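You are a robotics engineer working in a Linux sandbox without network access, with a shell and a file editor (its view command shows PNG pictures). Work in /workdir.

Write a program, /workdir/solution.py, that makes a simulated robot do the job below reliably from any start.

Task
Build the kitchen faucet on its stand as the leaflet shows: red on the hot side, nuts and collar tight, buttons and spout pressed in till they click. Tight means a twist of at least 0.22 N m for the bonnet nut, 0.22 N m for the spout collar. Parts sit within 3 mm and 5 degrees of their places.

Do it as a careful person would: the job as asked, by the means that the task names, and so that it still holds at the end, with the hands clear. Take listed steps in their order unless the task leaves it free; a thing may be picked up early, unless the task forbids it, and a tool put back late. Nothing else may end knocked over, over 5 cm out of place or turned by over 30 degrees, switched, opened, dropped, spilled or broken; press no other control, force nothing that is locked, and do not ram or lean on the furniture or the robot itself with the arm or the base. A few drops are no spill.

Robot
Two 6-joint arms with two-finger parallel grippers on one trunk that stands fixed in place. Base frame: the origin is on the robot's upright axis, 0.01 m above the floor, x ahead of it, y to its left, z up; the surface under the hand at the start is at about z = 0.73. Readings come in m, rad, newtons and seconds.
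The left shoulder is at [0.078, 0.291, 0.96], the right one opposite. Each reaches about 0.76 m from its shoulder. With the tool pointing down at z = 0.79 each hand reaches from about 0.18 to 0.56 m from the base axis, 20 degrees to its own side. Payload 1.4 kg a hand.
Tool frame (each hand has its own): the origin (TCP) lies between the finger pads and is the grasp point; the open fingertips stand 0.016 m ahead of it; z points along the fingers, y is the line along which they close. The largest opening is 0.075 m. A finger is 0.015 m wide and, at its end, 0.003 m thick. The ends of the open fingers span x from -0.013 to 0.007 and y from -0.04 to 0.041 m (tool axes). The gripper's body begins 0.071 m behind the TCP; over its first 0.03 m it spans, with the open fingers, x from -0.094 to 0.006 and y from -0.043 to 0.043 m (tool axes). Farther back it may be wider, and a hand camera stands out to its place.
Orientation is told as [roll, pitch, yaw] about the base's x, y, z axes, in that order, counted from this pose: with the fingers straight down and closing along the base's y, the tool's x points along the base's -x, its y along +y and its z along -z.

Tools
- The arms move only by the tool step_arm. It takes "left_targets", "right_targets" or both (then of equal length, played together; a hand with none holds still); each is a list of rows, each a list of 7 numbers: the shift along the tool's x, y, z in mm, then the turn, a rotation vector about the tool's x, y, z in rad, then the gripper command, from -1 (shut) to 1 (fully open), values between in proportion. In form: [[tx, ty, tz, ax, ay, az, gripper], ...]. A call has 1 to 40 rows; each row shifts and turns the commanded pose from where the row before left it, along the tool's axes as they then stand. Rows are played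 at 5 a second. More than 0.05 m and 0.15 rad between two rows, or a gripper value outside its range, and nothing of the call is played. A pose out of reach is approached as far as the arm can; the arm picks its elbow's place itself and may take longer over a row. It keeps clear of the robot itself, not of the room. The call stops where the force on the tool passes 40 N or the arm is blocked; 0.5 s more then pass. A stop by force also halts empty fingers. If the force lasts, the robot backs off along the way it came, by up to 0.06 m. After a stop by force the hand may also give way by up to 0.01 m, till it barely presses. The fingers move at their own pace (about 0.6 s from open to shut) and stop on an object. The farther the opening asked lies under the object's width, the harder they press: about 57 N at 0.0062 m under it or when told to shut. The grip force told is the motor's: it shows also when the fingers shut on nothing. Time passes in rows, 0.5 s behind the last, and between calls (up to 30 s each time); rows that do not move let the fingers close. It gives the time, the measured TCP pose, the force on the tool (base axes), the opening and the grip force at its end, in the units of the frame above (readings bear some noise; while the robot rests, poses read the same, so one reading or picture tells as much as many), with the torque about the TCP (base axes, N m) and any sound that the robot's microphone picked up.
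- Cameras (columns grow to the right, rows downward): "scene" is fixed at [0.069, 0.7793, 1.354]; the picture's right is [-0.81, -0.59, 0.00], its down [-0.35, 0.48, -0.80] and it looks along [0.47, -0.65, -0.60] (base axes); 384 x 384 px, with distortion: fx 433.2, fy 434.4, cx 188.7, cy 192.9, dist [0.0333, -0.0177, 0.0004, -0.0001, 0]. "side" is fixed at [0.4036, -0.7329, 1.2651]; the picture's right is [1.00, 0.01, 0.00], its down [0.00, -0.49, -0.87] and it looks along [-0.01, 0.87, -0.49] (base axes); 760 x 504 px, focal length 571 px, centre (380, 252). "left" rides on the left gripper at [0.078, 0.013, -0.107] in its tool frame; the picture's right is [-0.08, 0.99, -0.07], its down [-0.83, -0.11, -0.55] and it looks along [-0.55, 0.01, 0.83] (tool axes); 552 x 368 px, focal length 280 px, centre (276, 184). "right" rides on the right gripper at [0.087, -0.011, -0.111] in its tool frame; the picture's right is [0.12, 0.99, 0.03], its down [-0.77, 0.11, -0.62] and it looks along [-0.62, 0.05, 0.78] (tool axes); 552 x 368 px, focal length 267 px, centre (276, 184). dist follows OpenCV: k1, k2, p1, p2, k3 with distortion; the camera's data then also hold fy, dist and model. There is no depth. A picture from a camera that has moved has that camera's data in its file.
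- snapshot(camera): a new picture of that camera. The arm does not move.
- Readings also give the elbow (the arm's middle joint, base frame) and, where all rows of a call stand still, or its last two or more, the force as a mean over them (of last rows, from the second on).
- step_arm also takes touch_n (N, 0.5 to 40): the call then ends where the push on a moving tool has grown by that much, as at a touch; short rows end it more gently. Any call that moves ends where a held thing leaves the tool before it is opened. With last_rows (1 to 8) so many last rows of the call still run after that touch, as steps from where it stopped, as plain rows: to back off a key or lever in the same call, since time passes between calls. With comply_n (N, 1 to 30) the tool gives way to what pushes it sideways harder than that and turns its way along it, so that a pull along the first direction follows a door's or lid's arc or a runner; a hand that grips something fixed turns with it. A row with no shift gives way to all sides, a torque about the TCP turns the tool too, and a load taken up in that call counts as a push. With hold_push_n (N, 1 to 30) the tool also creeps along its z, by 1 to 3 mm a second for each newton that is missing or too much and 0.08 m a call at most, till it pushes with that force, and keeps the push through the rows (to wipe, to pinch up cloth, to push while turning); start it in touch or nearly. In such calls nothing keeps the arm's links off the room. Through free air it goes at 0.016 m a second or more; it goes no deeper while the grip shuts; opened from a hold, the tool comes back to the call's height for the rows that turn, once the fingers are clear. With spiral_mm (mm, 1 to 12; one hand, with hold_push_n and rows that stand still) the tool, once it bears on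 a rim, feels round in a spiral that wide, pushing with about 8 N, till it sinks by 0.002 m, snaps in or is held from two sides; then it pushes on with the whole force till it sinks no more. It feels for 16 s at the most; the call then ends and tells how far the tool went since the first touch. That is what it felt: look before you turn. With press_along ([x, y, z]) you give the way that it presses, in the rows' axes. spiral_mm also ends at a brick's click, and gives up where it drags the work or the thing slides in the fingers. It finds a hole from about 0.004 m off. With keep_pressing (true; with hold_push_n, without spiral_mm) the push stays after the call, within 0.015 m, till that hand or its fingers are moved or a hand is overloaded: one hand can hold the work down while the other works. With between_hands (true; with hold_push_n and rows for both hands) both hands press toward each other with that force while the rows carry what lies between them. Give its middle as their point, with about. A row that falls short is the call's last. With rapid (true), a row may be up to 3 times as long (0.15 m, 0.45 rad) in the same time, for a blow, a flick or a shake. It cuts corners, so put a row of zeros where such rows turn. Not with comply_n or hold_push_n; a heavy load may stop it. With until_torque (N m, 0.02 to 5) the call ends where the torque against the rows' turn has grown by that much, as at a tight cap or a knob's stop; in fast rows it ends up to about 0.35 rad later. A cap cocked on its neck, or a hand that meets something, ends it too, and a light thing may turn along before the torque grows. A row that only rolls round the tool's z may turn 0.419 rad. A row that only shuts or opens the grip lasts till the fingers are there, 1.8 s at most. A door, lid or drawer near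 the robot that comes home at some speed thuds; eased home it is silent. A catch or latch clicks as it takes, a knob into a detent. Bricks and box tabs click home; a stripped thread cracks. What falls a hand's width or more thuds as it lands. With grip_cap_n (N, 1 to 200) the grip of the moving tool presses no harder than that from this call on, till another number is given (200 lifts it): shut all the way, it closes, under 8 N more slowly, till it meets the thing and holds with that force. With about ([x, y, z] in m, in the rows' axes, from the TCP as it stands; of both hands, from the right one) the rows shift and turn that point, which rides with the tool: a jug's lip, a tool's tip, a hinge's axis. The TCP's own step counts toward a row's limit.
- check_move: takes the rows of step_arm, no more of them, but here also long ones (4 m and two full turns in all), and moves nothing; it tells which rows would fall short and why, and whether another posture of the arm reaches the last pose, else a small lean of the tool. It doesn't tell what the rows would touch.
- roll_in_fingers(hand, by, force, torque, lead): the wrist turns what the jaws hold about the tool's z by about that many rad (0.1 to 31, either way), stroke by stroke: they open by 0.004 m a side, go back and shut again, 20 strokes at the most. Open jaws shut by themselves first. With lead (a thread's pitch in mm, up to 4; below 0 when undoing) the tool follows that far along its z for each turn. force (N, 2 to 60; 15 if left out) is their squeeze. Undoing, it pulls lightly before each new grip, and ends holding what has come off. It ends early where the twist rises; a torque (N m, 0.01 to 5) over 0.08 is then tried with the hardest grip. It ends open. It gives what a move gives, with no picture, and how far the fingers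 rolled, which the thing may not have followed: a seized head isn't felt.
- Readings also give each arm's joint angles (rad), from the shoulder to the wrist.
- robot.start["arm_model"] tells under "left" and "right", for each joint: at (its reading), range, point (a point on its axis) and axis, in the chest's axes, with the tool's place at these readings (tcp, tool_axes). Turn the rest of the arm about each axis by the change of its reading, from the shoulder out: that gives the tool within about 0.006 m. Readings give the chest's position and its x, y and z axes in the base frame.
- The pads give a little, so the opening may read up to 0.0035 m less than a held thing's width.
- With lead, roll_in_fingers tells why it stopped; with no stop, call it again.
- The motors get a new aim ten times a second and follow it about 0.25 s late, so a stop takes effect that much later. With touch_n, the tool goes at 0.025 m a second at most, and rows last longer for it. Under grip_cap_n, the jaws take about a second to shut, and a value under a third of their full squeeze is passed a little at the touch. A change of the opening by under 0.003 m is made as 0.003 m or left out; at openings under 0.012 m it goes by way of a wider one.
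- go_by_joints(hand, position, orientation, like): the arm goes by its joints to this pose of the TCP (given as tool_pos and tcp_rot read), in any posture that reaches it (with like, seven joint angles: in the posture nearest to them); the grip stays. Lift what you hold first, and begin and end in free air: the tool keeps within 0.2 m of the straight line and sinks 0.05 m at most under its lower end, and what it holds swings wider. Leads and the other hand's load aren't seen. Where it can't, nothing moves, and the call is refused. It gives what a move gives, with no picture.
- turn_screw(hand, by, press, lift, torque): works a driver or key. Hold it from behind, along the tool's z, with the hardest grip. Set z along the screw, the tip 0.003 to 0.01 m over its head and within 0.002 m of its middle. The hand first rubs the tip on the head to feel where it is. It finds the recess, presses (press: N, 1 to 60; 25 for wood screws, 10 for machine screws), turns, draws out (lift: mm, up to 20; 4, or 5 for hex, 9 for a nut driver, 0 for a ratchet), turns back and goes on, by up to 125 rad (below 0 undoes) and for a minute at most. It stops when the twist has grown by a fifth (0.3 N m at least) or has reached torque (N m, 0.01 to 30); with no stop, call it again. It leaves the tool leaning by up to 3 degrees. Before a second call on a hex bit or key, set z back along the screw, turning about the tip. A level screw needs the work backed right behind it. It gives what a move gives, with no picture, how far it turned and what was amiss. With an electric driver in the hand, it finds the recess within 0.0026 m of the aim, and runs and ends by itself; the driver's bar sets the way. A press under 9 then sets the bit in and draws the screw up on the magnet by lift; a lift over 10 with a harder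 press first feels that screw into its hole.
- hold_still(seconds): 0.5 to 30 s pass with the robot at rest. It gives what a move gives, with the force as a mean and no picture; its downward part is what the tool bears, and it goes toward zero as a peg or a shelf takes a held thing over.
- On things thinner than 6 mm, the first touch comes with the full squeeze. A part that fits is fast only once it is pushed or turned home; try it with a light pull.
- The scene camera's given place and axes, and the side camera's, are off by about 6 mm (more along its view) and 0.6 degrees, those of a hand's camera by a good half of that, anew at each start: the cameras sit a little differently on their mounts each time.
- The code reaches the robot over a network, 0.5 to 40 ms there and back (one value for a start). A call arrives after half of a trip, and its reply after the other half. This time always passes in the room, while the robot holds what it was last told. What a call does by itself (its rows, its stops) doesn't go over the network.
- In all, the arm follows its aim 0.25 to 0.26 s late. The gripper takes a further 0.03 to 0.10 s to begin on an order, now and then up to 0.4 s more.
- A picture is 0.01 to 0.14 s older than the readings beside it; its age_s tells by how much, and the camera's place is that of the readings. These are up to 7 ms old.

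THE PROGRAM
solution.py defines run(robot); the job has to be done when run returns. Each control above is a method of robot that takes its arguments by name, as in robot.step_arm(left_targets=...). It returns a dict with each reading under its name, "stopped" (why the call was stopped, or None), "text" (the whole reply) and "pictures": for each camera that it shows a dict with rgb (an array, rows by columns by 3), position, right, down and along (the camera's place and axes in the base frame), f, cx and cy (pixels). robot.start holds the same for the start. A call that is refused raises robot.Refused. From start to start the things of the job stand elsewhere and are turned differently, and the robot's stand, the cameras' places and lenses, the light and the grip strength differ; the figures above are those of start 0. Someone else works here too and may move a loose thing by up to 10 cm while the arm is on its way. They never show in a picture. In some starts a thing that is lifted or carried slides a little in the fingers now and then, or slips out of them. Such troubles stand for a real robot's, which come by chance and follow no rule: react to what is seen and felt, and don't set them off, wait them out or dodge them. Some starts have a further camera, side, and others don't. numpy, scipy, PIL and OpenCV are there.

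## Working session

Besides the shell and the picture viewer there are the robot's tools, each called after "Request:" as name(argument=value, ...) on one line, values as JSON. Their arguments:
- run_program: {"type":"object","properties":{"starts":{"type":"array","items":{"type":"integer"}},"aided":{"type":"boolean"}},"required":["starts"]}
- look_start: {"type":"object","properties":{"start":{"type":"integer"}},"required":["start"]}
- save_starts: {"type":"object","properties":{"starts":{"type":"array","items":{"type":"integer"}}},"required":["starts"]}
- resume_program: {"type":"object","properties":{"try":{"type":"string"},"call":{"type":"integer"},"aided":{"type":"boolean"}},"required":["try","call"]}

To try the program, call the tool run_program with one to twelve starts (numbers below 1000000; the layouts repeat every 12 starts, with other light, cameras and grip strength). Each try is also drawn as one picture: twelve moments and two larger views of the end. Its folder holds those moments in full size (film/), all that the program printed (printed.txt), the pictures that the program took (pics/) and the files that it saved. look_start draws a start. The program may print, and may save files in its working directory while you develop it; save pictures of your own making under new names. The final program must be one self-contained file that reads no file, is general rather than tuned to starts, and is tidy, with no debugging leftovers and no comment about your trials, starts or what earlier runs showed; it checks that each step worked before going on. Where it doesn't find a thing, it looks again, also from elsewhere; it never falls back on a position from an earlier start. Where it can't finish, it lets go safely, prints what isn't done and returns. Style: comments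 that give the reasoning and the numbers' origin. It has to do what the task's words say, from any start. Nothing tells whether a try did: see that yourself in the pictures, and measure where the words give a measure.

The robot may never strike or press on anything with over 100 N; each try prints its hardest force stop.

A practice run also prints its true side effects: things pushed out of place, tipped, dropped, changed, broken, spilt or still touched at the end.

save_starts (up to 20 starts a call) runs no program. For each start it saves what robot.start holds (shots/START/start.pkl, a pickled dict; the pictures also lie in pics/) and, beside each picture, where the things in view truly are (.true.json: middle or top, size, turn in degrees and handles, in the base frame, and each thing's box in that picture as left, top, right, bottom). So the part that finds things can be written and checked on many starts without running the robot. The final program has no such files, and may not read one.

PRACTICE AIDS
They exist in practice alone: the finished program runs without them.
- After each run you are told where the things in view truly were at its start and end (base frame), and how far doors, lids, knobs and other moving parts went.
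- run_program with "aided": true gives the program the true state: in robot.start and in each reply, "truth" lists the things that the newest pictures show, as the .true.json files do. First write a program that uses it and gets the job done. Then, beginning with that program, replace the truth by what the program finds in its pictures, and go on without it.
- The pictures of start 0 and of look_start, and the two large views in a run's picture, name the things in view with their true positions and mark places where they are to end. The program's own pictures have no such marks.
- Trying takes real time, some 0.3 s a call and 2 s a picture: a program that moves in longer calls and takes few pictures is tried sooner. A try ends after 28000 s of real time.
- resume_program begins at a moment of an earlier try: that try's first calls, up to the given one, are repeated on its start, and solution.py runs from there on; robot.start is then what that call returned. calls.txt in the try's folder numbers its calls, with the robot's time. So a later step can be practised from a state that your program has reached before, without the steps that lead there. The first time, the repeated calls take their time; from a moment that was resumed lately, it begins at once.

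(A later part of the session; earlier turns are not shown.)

```bash
cd /workdir && python3 tools/final.py && python3 tools/lint.py final.py; cp final.py solution.py && python3 -m py_compile solution.py && wc -l solution.py && cat src/90_job.py && cat dev/rec.py dev/m8.py
```

```text
unused {'run'}
unread set()
unset set()
2825 solution.py

# ---------------------------------------------------------------------------------------------
# The job
# ---------------------------------------------------------------------------------------------

# The leaflet's steps as (kind, colour, side), with +1 for the hot side.
STEPS = [("plate", None, 0), ("cartridge", "red", 1), ("cartridge", "blue", -1),
         ("nut", None, 1), ("nut", None, -1), ("collar", None, 0),
         ("bell", None, 1), ("bell", None, -1), ("lever", None, 1), ("lever", None, -1),
         ("button", "red", 1), ("button", "blue", -1), ("spout", None, 0)]
# A fit or a plan that has nothing to go on ends in one of the latter two.
FAILURES = (Trouble, ValueError, IndexError)
MOST_FAILURES = 8  # at one step


def survey(arms):
    """Calibrates the arms and finds the things; each one found improves the calibration."""
    try:
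        scene = Scene(arms, sweep(arms, 0))
    except Trouble as trouble:
        print(f"Looking again, since {trouble}.")
        scene = Scene(arms, sweep(arms, 3))
    for _ in range(2):
        scene.find(scene.views)
        scene.adjust()
    scene.find_tall_things()
    seek_out(scene, scene.views, TABLE_AREA, 6)
    del scene.wanted["strip", None]  # only wanted as a look-alike of the parts
    scene.things += [under for thing in scene.things for under in scene.support(thing)]
    scene.find_tall_things()
    scene.find_table_spots()
    return scene


def locate(seat):
    """The part for a seat. One that got lost is sought on the seat, where it was last, and
    then everywhere."""
    def seek_on_seat():
        with suppress(Trouble):
            seat.inspect(1)
            scene.things.append(seat.part)

    scene, views = seat.scene, []
    lost = scene.last_seen.get(seat.name)
    if seat.begun and seat.name in scene.missing:
        seat.begun = False
        seek_on_seat()
    if lost and seat.name in scene.missing:
        seek_out(scene, views, lost.place[:2] + [[-0.18], [0.18]], 3)
    if seat.name in scene.missing:
        seek_out(scene, views, TABLE_AREA, 8)
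    if seat.part and seat.name in scene.missing:
        seek_on_seat()
    parts = [thing for thing in scene.things if thing.name == seat.name]
    if not parts:
        raise Trouble(f"the {seat.name[0]} is not to be found")
    return max(parts, key=lambda part: (seat.bears(part),
                                        seat.side * scene.stand.local(part.place)[1]))


AWKWARD = 5  # the cost from which on it may pay to move a part before it is fitted


def make_way(scene, cost_now, limit):
    """Turns the spout in its block if that brings some cost under a limit."""
    best = (limit, None)
    for spout in [thing for thing in scene.things if thing.kind == "spout" and not thing.fallen]:
        stands = spout.pose
        for turn in np.radians([45, -45, 70, -70, 25, -25]):
            spout.pose = goal = stands @ spin(2, turn)
            then = cost_now(best[0])
            spout.pose = stands
            if then < best[0]:
                cost, arm, grip = plan_carry(scene, spout, stands, goal, 0, False, True, 80)
                best = min(best, (then + cost / 4, arm, spout, grip, turn), key=FIRST)
    if best[1]:
        dbg('MAKE WAY', round(best[0], 1), best[1].side, round(np.degrees(best[3].tilt)), np.degrees(best[4]))
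        swivel(scene, *best[1:])
    return bool(best[1])


def set_free(scene, part):
    """Makes room round a part that is hard to take. False if there is no need or no way."""
    cost = min(ease_of(scene, part, part.pose), 40)
    if cost < AWKWARD + 2:
        return False
    if make_way(scene, lambda limit: ease_of(scene, part, part.pose, limit), cost - 4):
        return True
    if part.kind in ("cartridge", "plate"):  # the one would topple, the other leave its rest
        return False
    then, arm, tool, shift = plan_slide(scene, part, cost - 4)
    if cost > 20 and then > AWKWARD + 2 and make_way(
            scene, lambda limit: plan_slide(scene, part, limit)[0], min(then - 1, cost - 4)):
        return True
    if not arm:
        return False
    dbg('FREE', round(then, 1), arm.side, round(np.degrees(np.arccos(-tool[2, 2]))), shift * 1000, bend_of(inverse(arm.base, tool)).round(2))
    slide(scene, arm, part, tool, shift)
    return True


def relay(seat, part, cost):
    """Moves a part to a place from which either hand can fit it at less than that cost."""
    scene = seat.scene
    nearest = [min(scene.arms, key=lambda arm: norm(arm.foot - place))
               for place in (part.place, seat.pose[:3, 3])]
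    for place in free_places(scene, part, nearest, 3):
        first, arm, grip = plan_carry(scene, part, part.pose, place, 0.03, False)
        if arm:
            there = best_turn(scene, arm, part, place, grip, 0.03, False)[1] @ inv(grip.tool)
            second = plan_carry(scene, part, there, seat.pose, seat.rise)[0]
            if first + second < cost - 2.5:
                dbg('RELAY', place[:2, 3] * 1000, arm.side, round(np.degrees(grip.tilt)), round(first, 1), round(second, 1))
                pick_up(scene, arm, part, grip)
                set_down(scene, arm, place)
                return True
    return False


def set_upright(scene, part):
    """Turns a fallen part toward upright. How it then lies remains to be seen."""
    cost, arm, grip, goal = plan_righting(scene, part)
    if not arm:
        raise Trouble(f"no hand can set the fallen {part} up")
    dbg('RIGHTING', part, round(cost, 1), arm.side, round(np.degrees(grip.tilt)), round(np.degrees(np.arccos(goal[0][2, 2]))), goal[0][:2, 3] * 1000)
    pick_up(scene, arm, part, grip)
    set_down(scene, arm, *goal)
    scene.lose(part)


def take(seat):
    """Gets the seat's part into a hand, on or over the seat. Returns the arm, or nothing if
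    the part was only brought nearer."""
    scene, fine = seat.scene, seat.name[0] != "spout"  # the spout is turned once it stands
    for arm in scene.arms:
        if arm.load:
            sight_grip(arm)
            break
    else:
        part = seat.part = locate(seat)
        if part.fallen and part.kind != "spout":  # that one stands nowhere but in its seat
            return set_upright(scene, part)
        rise, fine = (0.01, True) if seat.bears(part) else (seat.rise, fine)

        def plan(limit):
            return plan_carry(scene, part, part.pose, seat.pose, rise, fine, limit=limit)

        cost, arm, grip = plan(60)
        dbg('PART', part, round(cost, 1), arm and (arm.side, round(np.degrees(grip.tilt))))
        if part.fallen and not arm:
            return set_upright(scene, part)
        if cost > AWKWARD and part.kind == "spout":
            if make_way(scene, lambda limit: plan(limit)[0], min(cost, 40) - 4):
                return None
        elif cost > AWKWARD and not seat.bears(part):
            if set_free(scene, part) or relay(seat, part, cost):
                return None
        if not arm:
            raise Trouble(f"no hand can take the {part} where it is")
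        if seat.bears(part):
            grasp(scene, arm, part, grip)
            return arm
        pick_up(scene, arm, part, grip)
    hover(scene, arm, seat.pose, seat.rise, fine)
    return arm


def recover(seat, keep_hold):
    """After a failed step: draws the hands clear and notes if the part's place is unknown.
    A part that is not to be kept in the hand is set down; the spout stands best in the collar."""
    scene, part = seat.scene, seat.part
    stays = not seat.rise or part and part.kind == "spout" and not keep_hold \
        and norm(gap(part.pose, seat.pose)[:3]) < 0.015
    for arm in scene.arms:
        if arm.load and arm.width > 2 * MM and not stays:
            arm.follow([raised(arm, arm.q, seat.rise * t) for t in (0.25, 0.5, 0.75, 1)], pace=0.4)
            places = [] if keep_hold and arm.holds else free_places(scene, part, [arm], 3)
            as_held = [part.laid(FINGERS_DOWN @ arm.hold, T[:3, 3]).pose for T in places]
            for goal in places * (part.kind != "spout") + as_held:
                with suppress(Trouble):
                    return set_down(scene, arm, goal)
            return
        if not arm.parked:
            let_go(arm)
    if part and part not in scene.things:
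        scene.lose(part)


def install(seat):
    """Fits a seat's part until it is seen to be home; one that is there already is checked."""
    failures, placed = 0, bool(seat.part)
    for _ in range(14):
        try:
            if placed and seat.is_filled():
                return
            placed = arm = take(seat)
            if arm:
                Fitting(seat, arm).finish()
        except FAILURES as trouble:
            failures, placed = failures + 1, False
            dbg('TROUBLE', trouble if isinstance(trouble, Trouble) else traceback.format_exc())
            if failures == MOST_FAILURES:
                raise
            with suppress(*FAILURES):
                recover(seat, keep_hold=failures % 2 or seat.name[0] == "spout")
    raise Trouble("it does not go home")


def run(robot):
    arms, seat, done = [Arm(robot, side) for side in ("left", "right")], None, 0
    try:
        scene = survey(arms)
        hot, seats = scene.hot_side(), {}
        for kind, colour, side in STEPS:
            seat = seats[kind, side] = Seat(scene, kind, colour, side * hot)
            dbg(keep(scene, n=done, hot=hot))
            install(seat)
            if kind == "button":  # pressing it can turn its lever, which has some play
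                seat = seats["lever", side]
                seat.reopen()
                install(seat)
            done += 1
    except FAILURES as trouble:
        left = ", ".join(f"{colour or ''} {kind}".strip() for kind, colour, _ in STEPS[done:])
        print(f"Stopped, since {trouble}. Not fitted: {left}.")
        if seat:
            with suppress(*FAILURES):
                recover(seat, keep_hold=False)
    else:
        print("The faucet is built.")
    for arm in arms if seat else ():
        with suppress(*FAILURES):
            travel(scene, arm, arm.parking)

# ---- development only
import pickle, time, traceback, base64, zlib
np.set_printoptions(precision=1,suppress=True,linewidth=200)
LOG=[];_T0=time.time();_F=[];STATES={}
def dbg(*a):
    if not _F: _F.append(open('dbg.txt','w'))
    print(' '.join(' '.join(map(str,(len(LOG)-1,)+a)).split()).replace('[ ','['),file=_F[0],flush=True)
def note(view,*things):
    LOG[view.call][3]['pose']=view.pose.copy()
    LOG[view.call][3].setdefault('things',[]).extend((t.kind,t.pose.copy(),t.size,t.colour,list(getattr(t.shape,'added',[]))) for t in things)
class Rec:
    def __init__(s,r): s._r=r;s.start=r.start;s.Refused=r.Refused;s._add('start',{},r.start)
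    def _add(s,n,kw,r):
        d=dict(r);d['pictures']={c:{**p,'rgb':cv2.imencode('.png',p['rgb'])[1].tobytes()} for c,p in r.get('pictures',{}).items()}
        LOG.append([n,kw,d,{}])
        ex=[l for l in r['text'].split('\n') if not l.startswith(('time','left_','right_','chest','left joints','right joints','taken','stops so far'))]
        if ex: dbg('   >>',n,ex)
    def __getattr__(s,n):
        def f(**kw):
            r=getattr(s._r,n)(**kw);s._add(n,kw,r);return r
        return f
_look=Arm.look;_play=Arm.play
def _look2(self,*a,**k):
    v=_look(self,*a,**k);LOG[-1][3].update(side=self.side,q=v.q.copy(),errors=self.errors.copy(),mount=self.mount.copy(),width=v.width,aim=self.aim.copy(),motors=self.motors.copy(),pose=v.pose.copy());v.call=len(LOG)-1;return v
def _play2(self,aims,**k):
    m=self.motors.copy()
    try: _play(self,aims,**k)
    finally: LOG[-1][3].update(side=self.side,before=m,aims=np.array(aims),after=self.motors.copy(),load=self.load and self.load.kind,by=traceback.extract_stack()[-2].name)
Arm.look=_look2;Arm.play=_play2
def truth(part):
    "truth of the same kind nearest to the part: xy mm, foot over table, yaw, tilt"
    table=min(t['foot_top_z'][0] for e in LOG for t in e[2].get('truth') or [{'foot_top_z':[9]}])
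    for e in LOG[::-1]:
        if e[0]=='snapshot':
            c=[t for t in e[2].get('truth') or [] if t['name'].endswith(part.kind)]
            if not c:return None
            t=min(c,key=lambda t:norm(t['centre']-part.place));return 'T',round(t['centre'][0]*1000),round(t['centre'][1]*1000),round((t['foot_top_z'][0]-table)*1000),t['yaw'],t['tilt']
def keep(scene,**more):
    "state for a resumed try"
    tt=lambda t:(t.kind,t.pose,t.size,t.colour,list(getattr(t.shape,'added',[])))
    STATES[len(LOG)-1]=pickle.dumps(dict(arms=[{**{k:getattr(a,k) for k in('errors','mount','hold','jaws','aim')},'load':a.load and tt(a.load)} for a in scene.arms],things=[tt(t) for t in scene.things],robot=[f.points for f in scene.robot],tall=[f.points for f in scene.tall_things],bare=scene.table_spots[:,:2].astype('f2'),wanted=dict(scene.wanted),last_seen=[tt(t) for t in scene.last_seen.values()],plain={k:v for k,v in vars(scene).items() if np.isscalar(v)},more=more))
    dbg('STATE',more)
def mkthing(k,P,size,c,added):
    t=Thing(k,P,size,c)
    for kk,T in added:t.shape=t.shape.joined(SHAPES[kk],T)
    return t
_joined=Shape.joined
def _joined2(self,o,T):
    b=_joined(self,o,T);b.added=list(getattr(self,'added',[]))+[([k for k in SHAPES if SHAPES[k] is o][0],T)];return b
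Shape.joined=_joined2
def restore(robot,blob):
    d=pickle.loads(blob);arms=[Arm(robot,h) for h in('left','right')]
    for a,s in zip(arms,d['arms']):
        vars(a).update(s);a.load=a.load and mkthing(*a.load);a.jaws=s.get('grip',a.jaws);a.grip=None
    S=Scene.__new__(Scene);vars(S).update(d['plain']);S.arms=arms;S.views=[];S.things=[mkthing(*t) for t in d['things']];S.stand=S.things[0];S.fitted=[Thing(k,S.stand.pose@pose(T[:3,3]*S.size,rotvec(T[:3,:3])),S.size) for k,T in d['things'][0][4]];S.robot=[Solid(p) for p in d.get('robot') or d['fixtures']];S.tall_things=[Solid(p) for p in d.get('tall',[])];S.table_spots=np.c_[d['bare'][:,:2].astype(float),np.full(len(d['bare']),S.table)];S.failed_tools=[];S.last_seen={(t[0],t[3]):mkthing(*t) for t in d.get('last_seen',[])};S.wanted=Counter(d.get('wanted') or [s[:2] for s in STEPS[d['more'].get('n',0):]])
    return S,d['more']
job=run
def run(robot):
    import threading,_thread
    dog=threading.Timer(6000,_thread.interrupt_main);dog.daemon=True;dog.start()
    try: main(Rec(robot))
    except BaseException: dbg(traceback.format_exc());print(traceback.format_exc()[-80:])
    finally: dog.cancel();dbg('real s',round(time.time()-_T0));pickle.dump(LOG,open('log.pkl','wb'));pickle.dump(STATES,open('states.pkl','wb'))

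MOST_FAILURES=4
def main(robot):
    if 'BLOB' not in globals(): return job(robot)
    S,more=restore(robot,BLOB)
    hot=more.get('hot',1)
    for n,(kind,colour,y) in list(enumerate(STEPS))[more['n']:LAST+1]:
        keep(S,n=n,hot=hot);install(Seat(S,kind,colour,y*hot))
        if kind=='button':
            seat=Seat(S,'lever',None,y*hot);seat.part=[t for t in S.fitted if t.kind=='lever' and seat.bears(t)][0];seat.begun=seat.looks=1;seat.reopen();install(seat)
    for a in S.arms:travel(S,a,a.parking)
    print('DONE')
```

```bash
cd /workdir && cmp final.py solution.py && echo same && ls runs | tail -3
```

```text
same
047_start110
047_start111
047_start115
```

Request:
run_program(starts=[112,113,114,116,117], aided=false)

```text
start 112: the program ran to its end; ended at 1697 s after 928 calls; force stops 0; side effects: none; picture: runs/048_start112/film.png
truly, at the start (base frame, m): deck plate middle [0.623, 0.098, 0.75], turned -107.0 degrees; hot cartridge middle [0.253, 0.221, 0.762], turned 6.0 degrees; trim bell middle [0.364, 0.141, 0.748], turned -31.0 degrees; faucet lever middle [0.294, 0.017, 0.74], turned 177.0 degrees; cold cartridge middle [0.562, 0.261, 0.762], turned 89.0 degrees; trim bell middle [0.444, 0.501, 0.748], turned -165.0 degrees; faucet lever middle [0.498, -0.174, 0.74], turned -60.0 degrees; bonnet nut middle [0.621, 0.46, 0.741], turned -140.0 degrees; hot button middle [0.37, 0.202, 0.738], turned -95.0 degrees; bonnet nut middle [0.447, 0.35, 0.741], turned -83.0 degrees; cold button middle [0.48, 0.312, 0.738], turned -136.0 degrees; spout collar middle [0.431, -0.313, 0.745], turned -71.0 degrees; gooseneck spout middle [0.56, -0.291, 0.822], turned 173.0 degrees
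truly, at the end (base frame, m): deck plate middle [0.488, 0.087, 0.779], turned -97.0 degrees; hot cartridge middle [0.5, 0.185, 0.809], turned 81.0 degrees; trim bell middle [0.476, -0.013, 0.801], turned -73.0 degrees; faucet lever middle [0.503, 0.21, 0.826], turned 81.0 degrees; cold cartridge middle [0.477, -0.013, 0.809], turned 85.0 degrees; trim bell middle [0.499, 0.186, 0.801], turned 148.0 degrees; faucet lever middle [0.475, -0.038, 0.826], turned -96.0 degrees; bonnet nut middle [0.5, 0.185, 0.799], turned 85.0 degrees; hot button middle [0.5, 0.185, 0.84], turned -117.0 degrees; bonnet nut middle [0.477, -0.013, 0.799], turned 140.0 degrees; cold button middle [0.477, -0.013, 0.84], turned -173.0 degrees; spout collar middle [0.488, 0.086, 0.798], turned -134.0 degrees; gooseneck spout middle [0.436, 0.092, 0.872], turned -97.0 degrees
The faucet is built.

start 113: the program ran to its end; ended at 1923 s after 1057 calls; force stops 0; side effects: none; picture: runs/048_start113/film.png
truly, at the start (base frame, m): deck plate middle [0.585, 0.202, 0.748], turned -88.0 degrees; hot cartridge middle [0.334, 0.574, 0.76], turned -163.0 degrees; trim bell middle [0.348, 0.175, 0.746], turned 37.0 degrees; faucet lever middle [0.428, -0.22, 0.738], turned -53.0 degrees; cold cartridge middle [0.398, 0.418, 0.76], turned 41.0 degrees; trim bell middle [0.206, 0.402, 0.746], turned 113.0 degrees; faucet lever middle [0.62, 0.006, 0.738], turned -154.0 degrees; bonnet nut middle [0.267, 0.275, 0.739], turned 157.0 degrees; hot button middle [0.301, 0.469, 0.736], turned 69.0 degrees; bonnet nut middle [0.569, 0.621, 0.739], turned -117.0 degrees; cold button middle [0.574, 0.392, 0.736], turned 157.0 degrees; spout collar middle [0.374, -0.045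, 0.743], turned 125.0 degrees; gooseneck spout middle [0.614, -0.142, 0.819], turned -172.0 degrees
truly, at the end (base frame, m): deck plate middle [0.449, 0.205, 0.777], turned -82.0 degrees; hot cartridge middle [0.434, 0.303, 0.807], turned 97.0 degrees; trim bell middle [0.463, 0.106, 0.799], turned -34.0 degrees; faucet lever middle [0.466, 0.082, 0.823], turned -81.0 degrees; cold cartridge middle [0.462, 0.107, 0.807], turned -83.0 degrees; trim bell middle [0.435, 0.303, 0.799], turned 51.0 degrees; faucet lever middle [0.431, 0.328, 0.823], turned 97.0 degrees; bonnet nut middle [0.462, 0.107, 0.796], turned -12.0 degrees; hot button middle [0.434, 0.303, 0.837], turned 63.0 degrees; bonnet nut middle [0.434, 0.303, 0.796], turned -8.0 degrees; cold button middle [0.462, 0.107, 0.837], turned 121.0 degrees; spout collar middle [0.448, 0.205, 0.795], turned -42.0 degrees; gooseneck spout middle [0.396, 0.198, 0.869], turned -82.0 degrees
The faucet is built.

start 114: the program ran to its end; ended at 1923 s after 1032 calls; force stops 0; side effects: none; picture: runs/048_start114/film.png
truly, at the start (base frame, m): deck plate middle [0.603, 0.185, 0.75], turned -83.0 degrees; hot cartridge middle [0.498, 0.541, 0.761], turned -74.0 degrees; trim bell middle [0.593, -0.006, 0.748], turned -61.0 degrees; faucet lever middle [0.527, -0.087, 0.74], turned 110.0 degrees; cold cartridge middle [0.353, 0.611, 0.761], turned 47.0 degrees; trim bell middle [0.409, 0.004, 0.748], turned 49.0 degrees; faucet lever middle [0.447, -0.287, 0.74], turned -91.0 degrees; bonnet nut middle [0.505, 0.349, 0.741], turned 167.0 degrees; hot button middle [0.554, 0.126, 0.738], turned 56.0 degrees; bonnet nut middle [0.355, 0.338, 0.741], turned 152.0 degrees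; cold button middle [0.277, 0.36, 0.738], turned -150.0 degrees; spout collar middle [0.627, 0.563, 0.745], turned -63.0 degrees; gooseneck spout middle [0.573, -0.187, 0.818], turned 176.0 degrees
truly, at the end (base frame, m): deck plate middle [0.484, 0.187, 0.778], turned -94.0 degrees; hot cartridge middle [0.49, 0.283, 0.806], turned -96.0 degrees; trim bell middle [0.476, 0.094, 0.799], turned -5.0 degrees; faucet lever middle [0.492, 0.307, 0.822], turned 84.0 degrees; cold cartridge middle [0.477, 0.094, 0.806], turned -93.0 degrees; trim bell middle [0.491, 0.284, 0.799], turned 89.0 degrees; faucet lever middle [0.475, 0.07, 0.822], turned -94.0 degrees; bonnet nut middle [0.49, 0.283, 0.796], turned 157.0 degrees; hot button middle [0.49, 0.283, 0.835], turned 128.0 degrees; bonnet nut middle [0.477, 0.093, 0.796], turned -168.0 degrees; cold button middle [0.477, 0.094, 0.835], turned 101.0 degrees; spout collar middle [0.483, 0.188, 0.795], turned -3.0 degrees; gooseneck spout middle [0.433, 0.192, 0.866], turned -94.0 degrees
The faucet is built.

start 116: the program ran to its end; ended at 1712 s after 862 calls; force stops 0; side effects: none; picture: runs/048_start116/film.png
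truly, at the start (base frame, m): deck plate middle [0.418, 0.55, 0.762], turned -60.0 degrees; hot cartridge middle [0.098, 0.682, 0.774], turned -141.0 degrees; trim bell middle [0.497, 0.3, 0.76], turned 97.0 degrees; faucet lever middle [0.556, 0.408, 0.752], turned 160.0 degrees; cold cartridge middle [0.155, 0.626, 0.774], turned -124.0 degrees; trim bell middle [0.757, 0.3, 0.76], turned 14.0 degrees; faucet lever middle [0.305, 0.164, 0.752], turned 13.0 degrees; bonnet nut middle [0.311, 0.699, 0.753], turned -118.0 degrees; hot button middle [0.188, 0.464, 0.75], turned 114.0 degrees; cold button middle [0.229, 0.833, 0.75], turned 116.0 degrees; spout collar middle [0.024, 0.731, 0.757], turned -98.0 degrees; gooseneck spout middle [0.651, 0.297, 0.832], turned -136.0 degrees
truly, at the end (base frame, m): deck plate middle [0.312, 0.477, 0.79], turned 134.0 degrees; hot cartridge middle [0.244, 0.548, 0.82], turned 134.0 degrees; trim bell middle [0.243, 0.547, 0.812], turned 163.0 degrees; faucet lever middle [0.397, 0.391, 0.836], turned -46.0 degrees; cold cartridge middle [0.38, 0.409, 0.82], turned 134.0 degrees; trim bell middle [0.38, 0.408, 0.812], turned 37.0 degrees; faucet lever middle [0.226, 0.565, 0.836], turned 134.0 degrees; bonnet nut middle [0.381, 0.409, 0.81], turned -33.0 degrees; hot button middle [0.244, 0.548, 0.85], turned 38.0 degrees; cold button middle [0.38, 0.409, 0.85], turned -34.0 degrees; spout collar middle [0.312, 0.478, 0.809], turned -49.0 degrees; gooseneck spout middle [0.275, 0.443, 0.882], turned -46.0 degrees
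The faucet is built.

start 117: the program ran to its end; ended at 1732 s after 938 calls; force stops 0; side effects: none; picture: runs/048_start117/film.png
truly, at the start (base frame, m): deck plate middle [0.568, 0.212, 0.755], turned -68.0 degrees; hot cartridge middle [0.351, 0.159, 0.766], turned -27.0 degrees; trim bell middle [0.668, -0.101, 0.753], turned -179.0 degrees; faucet lever middle [0.355, -0.13, 0.745], turned 175.0 degrees; cold cartridge middle [0.512, 0.358, 0.766], turned 135.0 degrees; trim bell middle [0.505, -0.02, 0.753], turned 15.0 degrees; faucet lever middle [0.293, 0.062, 0.745], turned 148.0 degrees; bonnet nut middle [0.657, 0.495, 0.746], turned 137.0 degrees; hot button middle [0.359, 0.283, 0.743], turned -88.0 degrees; bonnet nut middle [0.287, 0.276, 0.746], turned -135.0 degrees; cold button middle [0.439, 0.441, 0.743], turned -74.0 degrees; spout collar middle [0.384, 0.38, 0.75], turned -108.0 degrees; gooseneck spout middle [0.621, -0.146, 0.824], turned -171.0 degrees
truly, at the end (base frame, m): deck plate middle [0.449, 0.199, 0.783], turned -81.0 degrees; hot cartridge middle [0.434, 0.293, 0.811], turned -82.0 degrees; trim bell middle [0.463, 0.104, 0.804], turned -170.0 degrees; faucet lever middle [0.467, 0.081, 0.828], turned -81.0 degrees; cold cartridge middle [0.464, 0.104, 0.811], turned 98.0 degrees; trim bell middle [0.433, 0.293, 0.804], turned 40.0 degrees; faucet lever middle [0.43, 0.317, 0.828], turned 98.0 degrees; bonnet nut middle [0.464, 0.104, 0.801], turned 29.0 degrees; hot button middle [0.434, 0.293, 0.841], turned -125.0 degrees; cold button middle [0.464, 0.104, 0.841], turned -125.0 degrees; spout collar middle [0.449, 0.199, 0.801], turned 116.0 degrees; gooseneck spout middle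 [0.399, 0.191, 0.872], turned -81.0 degrees
The faucet is built.
```

```bash
cd /workdir; ls runs/048_start112 runs/048_start112/film; head -5 runs/048_start112/calls.txt | cut -c1-300; for r in runs/048_*; do echo $r; cat $r/printed.txt; grep -ci "leant" $r/calls.txt; done; tail -3 runs/048_start112/calls.txt | cut -c1-300
```

```text
runs/048_start112:
calls.txt
film
film.png
pics
printed.txt
solution.py

runs/048_start112/film:
00_0s.png
01_47s.png
02_110s.png
03_191s.png
04_272s.png
05_381s.png
06_595s.png
07_823s.png
08_1020s.png
09_1192s.png
10_1468s.png
11_1697s.png
1 0.8 s go_by_joints
2 1.5 s go_by_joints
3 5.2 s step_arm
4 8.8 s step_arm
5 8.8 s snapshot
runs/048_start112
The faucet is built.
0
runs/048_start113
The faucet is built.
0
runs/048_start114
The faucet is built.
0
runs/048_start116
The faucet is built.
0
runs/048_start117
The faucet is built.
0
926 1689.4 s step_arm
927 1690.1 s go_by_joints
928 1697.0 s step_arm
```

View /workdir/runs/048_start112/film.png

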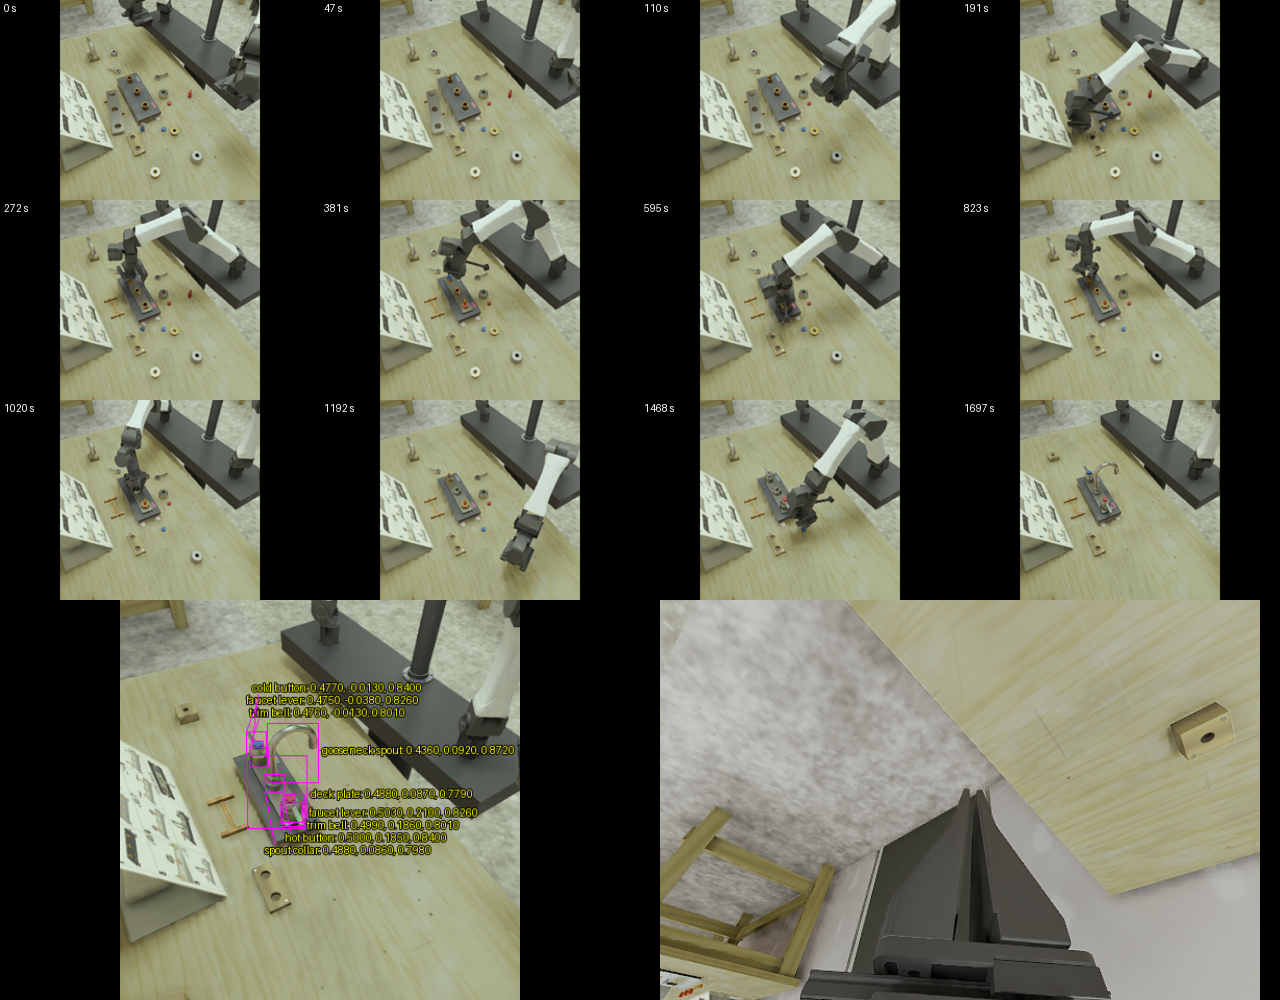

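```bash
cd /workdir && cat src/85_fitting.py
```

```text
# ---------------------------------------------------------------------------------------------
# Fitting a part to the stand
# ---------------------------------------------------------------------------------------------

# Heights of a part's underside (mm over the table), found by touch: when it is home, when it
# clears all that is built, and at each edge on which it can come to rest between the two.
HEIGHTS = {"plate": (SLAB, RIM, [RIM]), "cartridge": (48, RIM, [RIM]),
           "nut": (59, 109, [88, 73.5]), "collar": (54, RIM, [RIM]), "bell": (54, 109, [77]),
           "lever": (87.7, 109, [109, 101]), "button": (104, 109, [109]),
           "spout": (54, 80, [78])}
PUSHED, CLICKING = ("cartridge", "button", "spout"), ("button", "spout")
THREAD = 5  # mm that a nut or collar stands above its seat before it is turned
TIGHT = 0.22  # N m, as the task asks
WRIST_FRICTION = 0.17  # N m, the most by which the twist reads too high


class Seat:
    """A part's place on the stand: on the side +1 or -1 of its middle (0)."""

    def __init__(self, scene, kind, colour, side):
        self.scene, self.name, self.side = scene, (kind, colour), side
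        self.part, self.clicks = None, sum(arm.clicks for arm in scene.arms)
        home, clear, edges = HEIGHTS[kind]
        self.clear, self.edges = clear - home, np.array(edges) - home
        self.on_stand = pose(np.array([0, side * PITCH, home]) * MM * scene.size,
                             UP * side * np.pi / 2 * (kind == "lever"))  # levers point outward
        self.pose = scene.stand.pose @ self.on_stand
        self.rise, self.looks, self.begun = (self.clear + 13) * MM, 0, False

    @property
    def clicked(self):
        return sum(arm.clicks for arm in self.scene.arms) > self.clicks

    def bears(self, part):
        return norm((part.place - self.pose[:3, 3])[:2]) < 6 * MM

    def inspect(self, lenience):
        """Finds the part on the seat, at any height and turn, in views from the side, where its
        height shows best. Returns those views."""
        scene, part = self.scene, self.part
        views = look_at(scene, part.at(self.pose).middle + 5 * MM * UP,
                        2 if part.kind in ("plate", "spout") or lenience == 1 else 1, slope=55)
        stand = copy(scene.stand)
        for view in views:  # each is put right by the stand
            stand.pose = scene.stand.pose
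            fit(stand, [view], spread(3, 2.5, 0.6, 0.4), [part])
            view.pose = scene.stand.pose @ inv(stand.pose) @ view.pose
        # A lever's handle is easily mistaken for the plate's edges, so its last turn is favoured.
        turn, fits = yaw_of(inv(self.pose) @ part.pose), []
        heights = np.arange(0, self.edges[0] + 3, 3) * MM
        for options in ([(0, 0)], product(heights, [0]), product(heights, yaws_of(part.kind))):
            way = likeliest([part.at(lifted(self.pose, height) @ spin(2, turn + more))
                             for height, more in options], views, [scene.stand])
            merit = fit_loose(way, views, spread(0.5, 3.5, 1.5, 4), [scene.stand])
            fits.append((merit - 0.04 * abs(yaw_of(inv(part.pose) @ way.pose)), merit, way))
        merit, seen = max(fits, key=FIRST)[1:]
        [note(view, seen, scene.stand) for view in views]
        dbg(f'SIDE {merit:.2f}', gap(self.pose, seen.pose) * 1000, truth(part))
        if merit < lenience * LEAST_MERIT[part.kind]:
            scene.lose(part)
            raise Trouble(f"the {part} is not seen on its seat")
        part.pose, self.looks = seen.pose, self.looks + 1
        return views

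    def is_filled(self):
        """Whether the part is home, by its click or its height, and turned the right way; if so,
        it counts as a piece of the stand from now on. One that looks a little off each time it
        has been fitted is only seen so."""
        scene, part, home = self.scene, self.part, self.part.at(self.pose)
        if not (part.kind == "button" and self.clicked):
            views = self.inspect(0.8)
            grace = 0.5 * min(self.looks, 3)
            low = gap(self.pose, part.pose)[2] < (1.8 + grace) * MM
            turn = yaw_of(inv(self.pose) @ part.pose)
            askew = part.kind in ("lever", "spout") and abs(turn) > np.radians(2.5 + grace)
            if askew or not (self.clicked if part.kind in CLICKING else low):
                return False
            # It has a millimetre of play, which would mislead later looks at the stand.
            home.pose = self.pose @ spin(2, turn)
            fit(home, views, spread(0.7, 0.1, 0.1, 1), [scene.stand])
            dbg('HOME', gap(self.pose, home.pose) * 1000)
        part.pose = home.pose
        scene.shift(part, fitted=True)
        return True

    def reopen(self):
        """Makes the fitted part a thing of its own again, to be checked but not to be lifted."""
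        self.scene.shift(self.part, fitted=False)
        self.rise = 0


class Fitting:
    """Brings a held part to its seat, by sight (one picture shows both) and then by feel.

    Heights are in mm above the seat."""

    def __init__(self, seat, arm):
        self.seat, self.arm, self.grip = seat, arm, arm.grip
        self.strokes, seat.begun = 0, True
        self.built = seat.scene.stand
        self.part, self.stand = arm.load, self.built.at(self.built.pose)
        self.mm = MM * self.part.size
        self.period = None if self.part.kind == "spout" else PERIODS.get(self.part.kind)
        self.can_push = abs(self.grip.tilt) < 0.65  # else the soft wrist bends away
        # By how many mm the part is farther off than it looks: wide ones look a little near,
        # and of thin ones a picture tells least.
        self.farther, self.doubt = (1.5, 1.2) if self.grip.width > 0.03 else (0.5, 2.0)

    def goal(self, height):
        """The part's pose at a height, in the nearest of its equal turns."""
        T = self.stand.pose @ self.seat.on_stand @ pose(UP * height * self.mm)
        return T @ spin(2, self.turn - wrap(self.turn, self.period) if self.period else self.turn)

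    @property
    def turn(self):
        return yaw_of(inv(self.stand.pose @ self.seat.on_stand) @ self.part.pose)

    @property
    def height(self):
        return (inv(self.goal(0)) @ self.part.pose)[2, 3] / self.mm

    def sight_stand(self, view):
        """The readings place the stand only to some millimetres, and differently by posture."""
        anew = self.built.at(self.built.pose)
        fit(anew, [view], spread(3, 2.5, 0.6, 0.4), [self.part])
        merit, self.stand = max([(fit(stand, [view], spread(1.3, 1, 0.4, 0.3), [self.part]), stand)
                                 for stand in (self.stand, anew)], key=FIRST)
        return merit

    def look(self):
        if not self.arm.holds:
            raise Trouble(f"the {self.part} has slipped")
        view = self.arm.look()
        merit = sight_held(self.arm, view, [self.stand])
        stand_merit = self.sight_stand(view)
        note(view, self.part, self.stand)
        self.sight = unit(self.part.place - view.eye)
        self.part.pose = moved(self.part.pose, self.sight * self.farther * MM)
        self.hold = inv(view.tool) @ self.part.pose
        dbg(f'  look {merit:.2f} {stand_merit:.2f} h {self.height:.1f}', gap(self.part.pose, self.goal(self.height))[:2] * 1000, (gap(self.part.pose, self.goal(self.height))[3:] * 1000).astype(int))

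    def learn(self, farther, doubt):
        """Takes in a measurement, good to so many mm, of how much farther off the part is."""
        share = self.doubt ** 2 / (self.doubt ** 2 + doubt ** 2)
        self.farther, self.doubt = self.farther + share * farther, doubt * np.sqrt(share)
        self.part.pose = moved(self.part.pose, self.sight * share * farther * MM)
        self.hold = inv(self.arm.tool) @ self.part.pose

    def look_across(self):
        """The other hand's camera tells how far off the part is."""
        scene, bulk = self.seat.scene, bulk_of(self.arm)
        scene.things += [bulk, self.part]
        try:
            views = look_at(scene, self.part.place, 2, slope=60, across=self.sight)
        finally:
            del scene.things[-2:]
        self.look()
        along = np.r_[self.sight * 3 * MM, 0, 0, 0]
        for view in views:
            stand, seen = self.built.at(self.built.pose), copy(self.part)
            stand_merit = fit(stand, [view], spread(3, 2.5, 0.6, 0.4), [bulk, seen])
            view.pose = self.stand.pose @ inv(stand.pose) @ view.pose
            merit = fit(seen, [view], np.outer(along, along) + spread(0.5, 0.5, 0.7, 1),
                        [bulk, self.stand])
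            note(view, seen, self.stand); dbg(f'ACROSS {merit:.2f} {stand_merit:.2f}', round(self.farther, 1), gap(self.part.pose, seen.pose) * 1000, round((seen.place - self.part.place) @ self.sight / MM, 1), round(unit(seen.place - view.eye) @ self.sight, 2))
            if merit > 0.8 * LEAST_MERIT[seen.kind]:
                self.learn((seen.place - self.part.place) @ self.sight / MM,
                           0.7 / norm(np.cross(self.sight, unit(seen.place - view.eye))))

    def move(self, height, pace=0.5):
        self.arm.follow(self.arm.line(self.goal(height) @ inv(self.hold)), pace=pace)
        self.look()

    def arc(self):
        """The part's shift and turn as the shoulder alone lifts it, and the shoulder's turn,
        per metre of height. One joint moves much more truly than six."""
        way = jacobian(self.arm.base, self.arm.q, self.part.place)[:, 1]
        return way / way[2], np.eye(6)[1] / way[2]

    def aim(self, edge):
        """Holds the part where the shoulder alone will lower it past an edge."""
        play = 0.9 if self.part.kind in ("nut", "bell", "lever") else 0.55
        for _ in range(10):
            arc = self.arc()[0]
            miss = gap(self.part.pose, self.goal(edge)) + arc * 5 * MM
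            allowed = gauge(play, 3, 1.2, 0.3 if self.part.kind == "plate" else 1.5) \
                @ (np.eye(6) - np.outer(arc * [1, 1, 0, 1, 1, 1], np.eye(6)[2]))
            if within(allowed, miss):
                return
            if within(gauge(7, 7, 3, 3), miss):
                steer(self.arm, self.part.place, miss, allowed)
                self.look()
            else:
                self.move(edge + 7)

    def dip(self, height):
        """Lowers the part toward a height with the shoulder alone."""
        arm, turn = self.arm, self.arc()[1] * (height - self.height) * self.mm
        rest = arm.rest(arm.motors)
        arm.play([rest + t * turn + lead * np.sign(turn) for t in np.linspace(0.2, 1, 5)
                  for lead in (BREAKAWAY, FRICTION / 2)])
        self.look()

    def touched(self, edge):
        """The part rests on an edge, so its height is known, and with that how far off it is."""
        self.learn(np.clip(edge - self.height, -4, 4) / self.sight[2], 1 / abs(self.sight[2]))

    def feel(self, force=2.5, strokes=16):
        """Slides the part to and fro under a light push, mostly along the line of sight and
        ever wider, till it seems to sink. The wrist does it in single pulses, whose lead follows
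        from how far the last ones got."""
        arm, kind, middle = self.arm, self.part.kind, self.goal(self.height)
        along, start, q = unit(self.sight * [1, 1, 0]), arm.motors, arm.q
        down = arm.effort(q, -UP * force, self.part.place)
        down[1] = FRICTION[1] + max(down[1], -4 * MM * self.arc()[1][1])
        ease = (down + 1.4 * FRICTION) * np.eye(6)[1]
        twist = 0.06 * (kind in ("cartridge", "lever"))  # these are keyed
        J = jacobian(arm.base, q, self.part.place) * [0, 0, 0, 1, 1, 1]
        lifts = J[2]  # what the shoulder has to make up for, or the part would jam
        J = (J - np.outer(self.arc()[0], lifts))[[0, 1, 5]]
        J[2] *= bool(self.period)
        leads = np.full((2, 6), 0.025 + 0.012 * force) * [1, 1, 1, 1, 1, 0.4]
        for k in range(self.strokes, self.strokes + strokes):
            spoke = 1.8 * along * np.cos(2.75 * k) + 0.9 * np.cross(UP, along) * np.sin(2.75 * k)
            spoke *= min(1 + k / 25, 2.5) * MM
            goal = moved(middle, np.r_[spoke, UP * twist * np.sin(1.1 * k)])
            miss = gap(forward(arm.base, q + arm.motors - start) @ self.hold, goal)
            dbg('   feel', (miss - gap(middle, goal))[[0, 1, 2, 5]] * 1000, (leads[:, 3:].ravel() * 1000).astype(int))
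            if miss[2] > 2.5 * MM:
                break
            change, before = np.linalg.pinv(J) @ miss[[0, 1, 5]], arm.motors
            used = np.array([change < -0.0015, change > 0.0015])
            rest = arm.rest(np.r_[start[:3], before[3:]]) + down
            eased = rest - ease * (lifts @ change < -0.1 * norm(miss[:2]))
            arm.play([eased, eased + 2 * change + np.diff(leads * used, axis=0)[0], rest + change])
            lack = (change - arm.motors + before) * np.sign(change)
            leads = np.clip(leads + used * np.clip(1.5 * lack, -0.015, 0.015), 0.015, 0.13)
            self.strokes += 1
        self.look()

    def press(self, force):
        arm = self.arm
        rest, lead = arm.rest(arm.motors), arm.effort(arm.q, -UP * force, self.part.place)
        with suppress(Trouble):  # a stop on force: the look tells how far it got
            arm.play([rest + lead * t for t in np.linspace(0, 1, 9)[1:]])
        arm.relax()
        self.look()
        dbg('PRESS', force, round(self.height, 1), truth(self.part))

    def pass_edge(self, edge):
        """True if the part gets past an edge. A push fit goes no farther by itself, so there
        only a push tells."""
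        pushed, kind = self.part.kind in PUSHED, self.part.kind
        past = edge - min(9 if kind == "cartridge" and self.can_push else 3, 0.55 * edge)
        if self.height > edge + 9:
            self.move(edge + 3)
        lowest = np.inf
        for felt in range(6):
            if self.height > past:
                self.dip(edge - 7)
                dbg('DIP', edge, round(self.height - edge, 1), round(self.farther, 1), truth(self.part))
            # One that stops too high is aimed wrongly, and a push would tip it in the fingers.
            if pushed and past < self.height < edge + 2 + felt:
                self.press(min(24 + 7 * felt, 38) if self.can_push else 6)
            if self.height < past or self.seat.clicked:
                return True
            if felt > 1 and self.height > lowest - 0.8:
                break
            if not felt:
                self.touched(edge)
            lowest = min(lowest, self.height)
            self.feel()
            dbg('FELT', edge, round(self.height - edge, 1), round(self.farther, 1), truth(self.part))
        return self.height < past

    def enter(self):
        """Gets the part past the edges on which it may come to rest."""
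        seat = self.seat
        self.look()
        if self.height < seat.edges[-1] - 3:
            return
        if self.height > seat.clear > seat.edges[0]:
            settle(self.arm, self.goal(seat.clear + 8) @ inv(self.hold), gauge(2, 6, 1.5, 3), 3)
        for again in range(4):
            self.aim(seat.edges[0])
            if again or self.part.kind == "spout":  # that one is seen level, so no touch tells
                self.look_across()
                self.aim(seat.edges[0])
            if all(self.pass_edge(edge) for edge in seat.edges):
                return
            self.move(seat.edges[0] + 8)
        raise Trouble(f"the {self.part} does not go on")

    def square_up(self):
        """Sets the part upright and turns it the right way. False if the arm does not go so far."""
        for left in range(4, -1, -1):
            turn = wrap(self.turn, PERIODS.get(self.part.kind, 1e-9))
            upright = self.goal(self.height)
            upright = upright @ spin(2, yaw_of(inv(upright) @ self.part.pose))
            lean = norm(gap(upright, self.part.pose)[3:]) * (left > 2)
            poses = upright @ spin(2, np.linspace(0, -turn, 9)[1:])
            q = inverse(self.arm.base, poses @ inv(self.hold))
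            q = q[np.minimum.accumulate(self.arm.slack(q)) > 0]
            if max(abs(turn), 0.7 * lean) < np.radians(1.5) or not len(q) or not left:
                return abs(turn) < np.radians(3)
            self.arm.follow(q, pace=0.4)
            self.look()
            dbg('SWING', round(np.degrees(self.turn), 1), truth(self.part))

    def home(self):
        """Takes the part the rest of the way down, or as far as its thread."""
        kind = self.part.kind
        end = THREAD * (kind in THREADED)
        for _ in range(4):
            if kind != "cartridge" and self.height > end + 6:
                self.move(max(end - 2, self.height - 15), pace=0.3)
        if kind == "spout" and self.height > 12:  # let go there, it would topple
            raise Trouble("the spout does not sink into the collar")
        if kind in PUSHED and not self.can_push:
            return
        for again, force in enumerate((28, 35, 42) if kind in PUSHED else (8, 10, 12)):
            if again and kind != "spout":
                self.strokes = 0
                self.feel(6, 6)
            if (again or kind in PERIODS) and not self.square_up() and kind == "spout":
                return
            self.press(force)
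            if self.seat.clicked if kind in CLICKING else self.height < end + 2.2:
                return
        if kind in CLICKING or self.height > end + 7:
            raise Trouble(f"the {self.part} does not go home")

    def sight_fitted(self):
        """Looks at the part, out of the fingers, on its seat's axis."""
        view, heights = self.arm.look(), np.arange(THREAD + 1)
        self.part.pose = self.goal(self.height)
        self.sight_stand(view)
        wholes = [self.stand.carrying(self.part.at(self.goal(height))) for height in heights]
        best = np.argmax([fit(whole, [view], spread(0.7, 0.7, 0.2, 0.2)) for whole in wholes])
        self.stand.pose = wholes[best].pose
        self.part.pose = self.goal(heights[best])
        note(view, self.part, self.stand); dbg(f'  fitted h {self.height:.0f}', truth(self.part))

    def regrip(self):
        """Takes the part anew, with the hand turned back as far as it has room to go. Returns
        the aims for a clockwise stroke."""
        arm = self.arm
        arm.relax()
        arm.set_grip(self.grip.width + 0.012)
        if not arm.aim_known:
            arm.fix_aim()
        turns = spin(2, np.arange(-24, 25) * 0.13 + arm.q[0])

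        def tools(axis):
            return axis @ spin(2, -yaw_of(axis)) @ turns @ self.grip.tool

        skin = hand_skin(arm, round(arm.width / MM))
        room = self.seat.scene.clearance(np.array(
            [apply(tool, skin[skin[:, 2] < -0.045]) for tool in tools(self.seat.pose)]))
        q = inverse(arm.base, tools(self.goal(np.clip(self.height, 0, THREAD))))
        runs = ndimage.label((arm.slack(q) > 0.13) & (room > 0.01))[0]
        if np.sum(runs > 0) < 5:
            raise Trouble(f"there is no room to turn the {self.part}")
        now = np.nanargmin(np.where(runs, norm(q - arm.q), np.nan))
        end, begin = np.flatnonzero(runs == runs[now])[[0, -1]]
        arm.follow(q[now:begin + 1])
        self.sight_fitted()
        stroke = tools(self.part.pose)[end:begin + 1][::-1]
        settle(arm, stroke[0], gauge(1.5, 2, 1.5, 5), 4)
        arm.set_grip(0, grip_cap_n=200)
        q = inverse(arm.base, stroke)
        q = q[np.isfinite(q).all(axis=1)]
        return arm.aims_along(arm.motors + q - q[:1])

    def tighten(self):
        """The thread has three turns; a stroke makes up to half of one. Each begins with a short
        turn and a pause, in which the twist is read. Where the twist rises later on, the stroke
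        stops, since turning on would roll the fingers off the part."""
        arm = self.arm
        arm.load = None
        for _ in range(40):
            aims = self.regrip() + arm.effort(arm.q, -UP * 3) * [1, 1, 1, 0, 0, 0]
            for k in range(min(3, len(aims))):
                arm.play(aims[[k, k, k]])
                dbg('TWIST', k, arm.twist, (arm.aim - arm.motors) * 1000, arm.width)
                if arm.twist > TIGHT + WRIST_FRICTION:
                    return
                if arm.twist < WRIST_FRICTION:
                    break
            with suppress(Trouble):
                arm.play(np.r_[aims[k + 1:], aims[-1:]], until_torque=TIGHT)
        raise Trouble(f"the {self.part} does not get tight")

    def finish(self):
        """Fits the part and lets go of it."""
        self.enter()
        self.home()
        if self.part.kind in THREADED:
            self.tighten()
        self.part.pose = self.built.pose @ inv(self.stand.pose) @ self.goal(self.height)
        self.seat.scene.things.append(self.part)
        let_go(self.arm)
```

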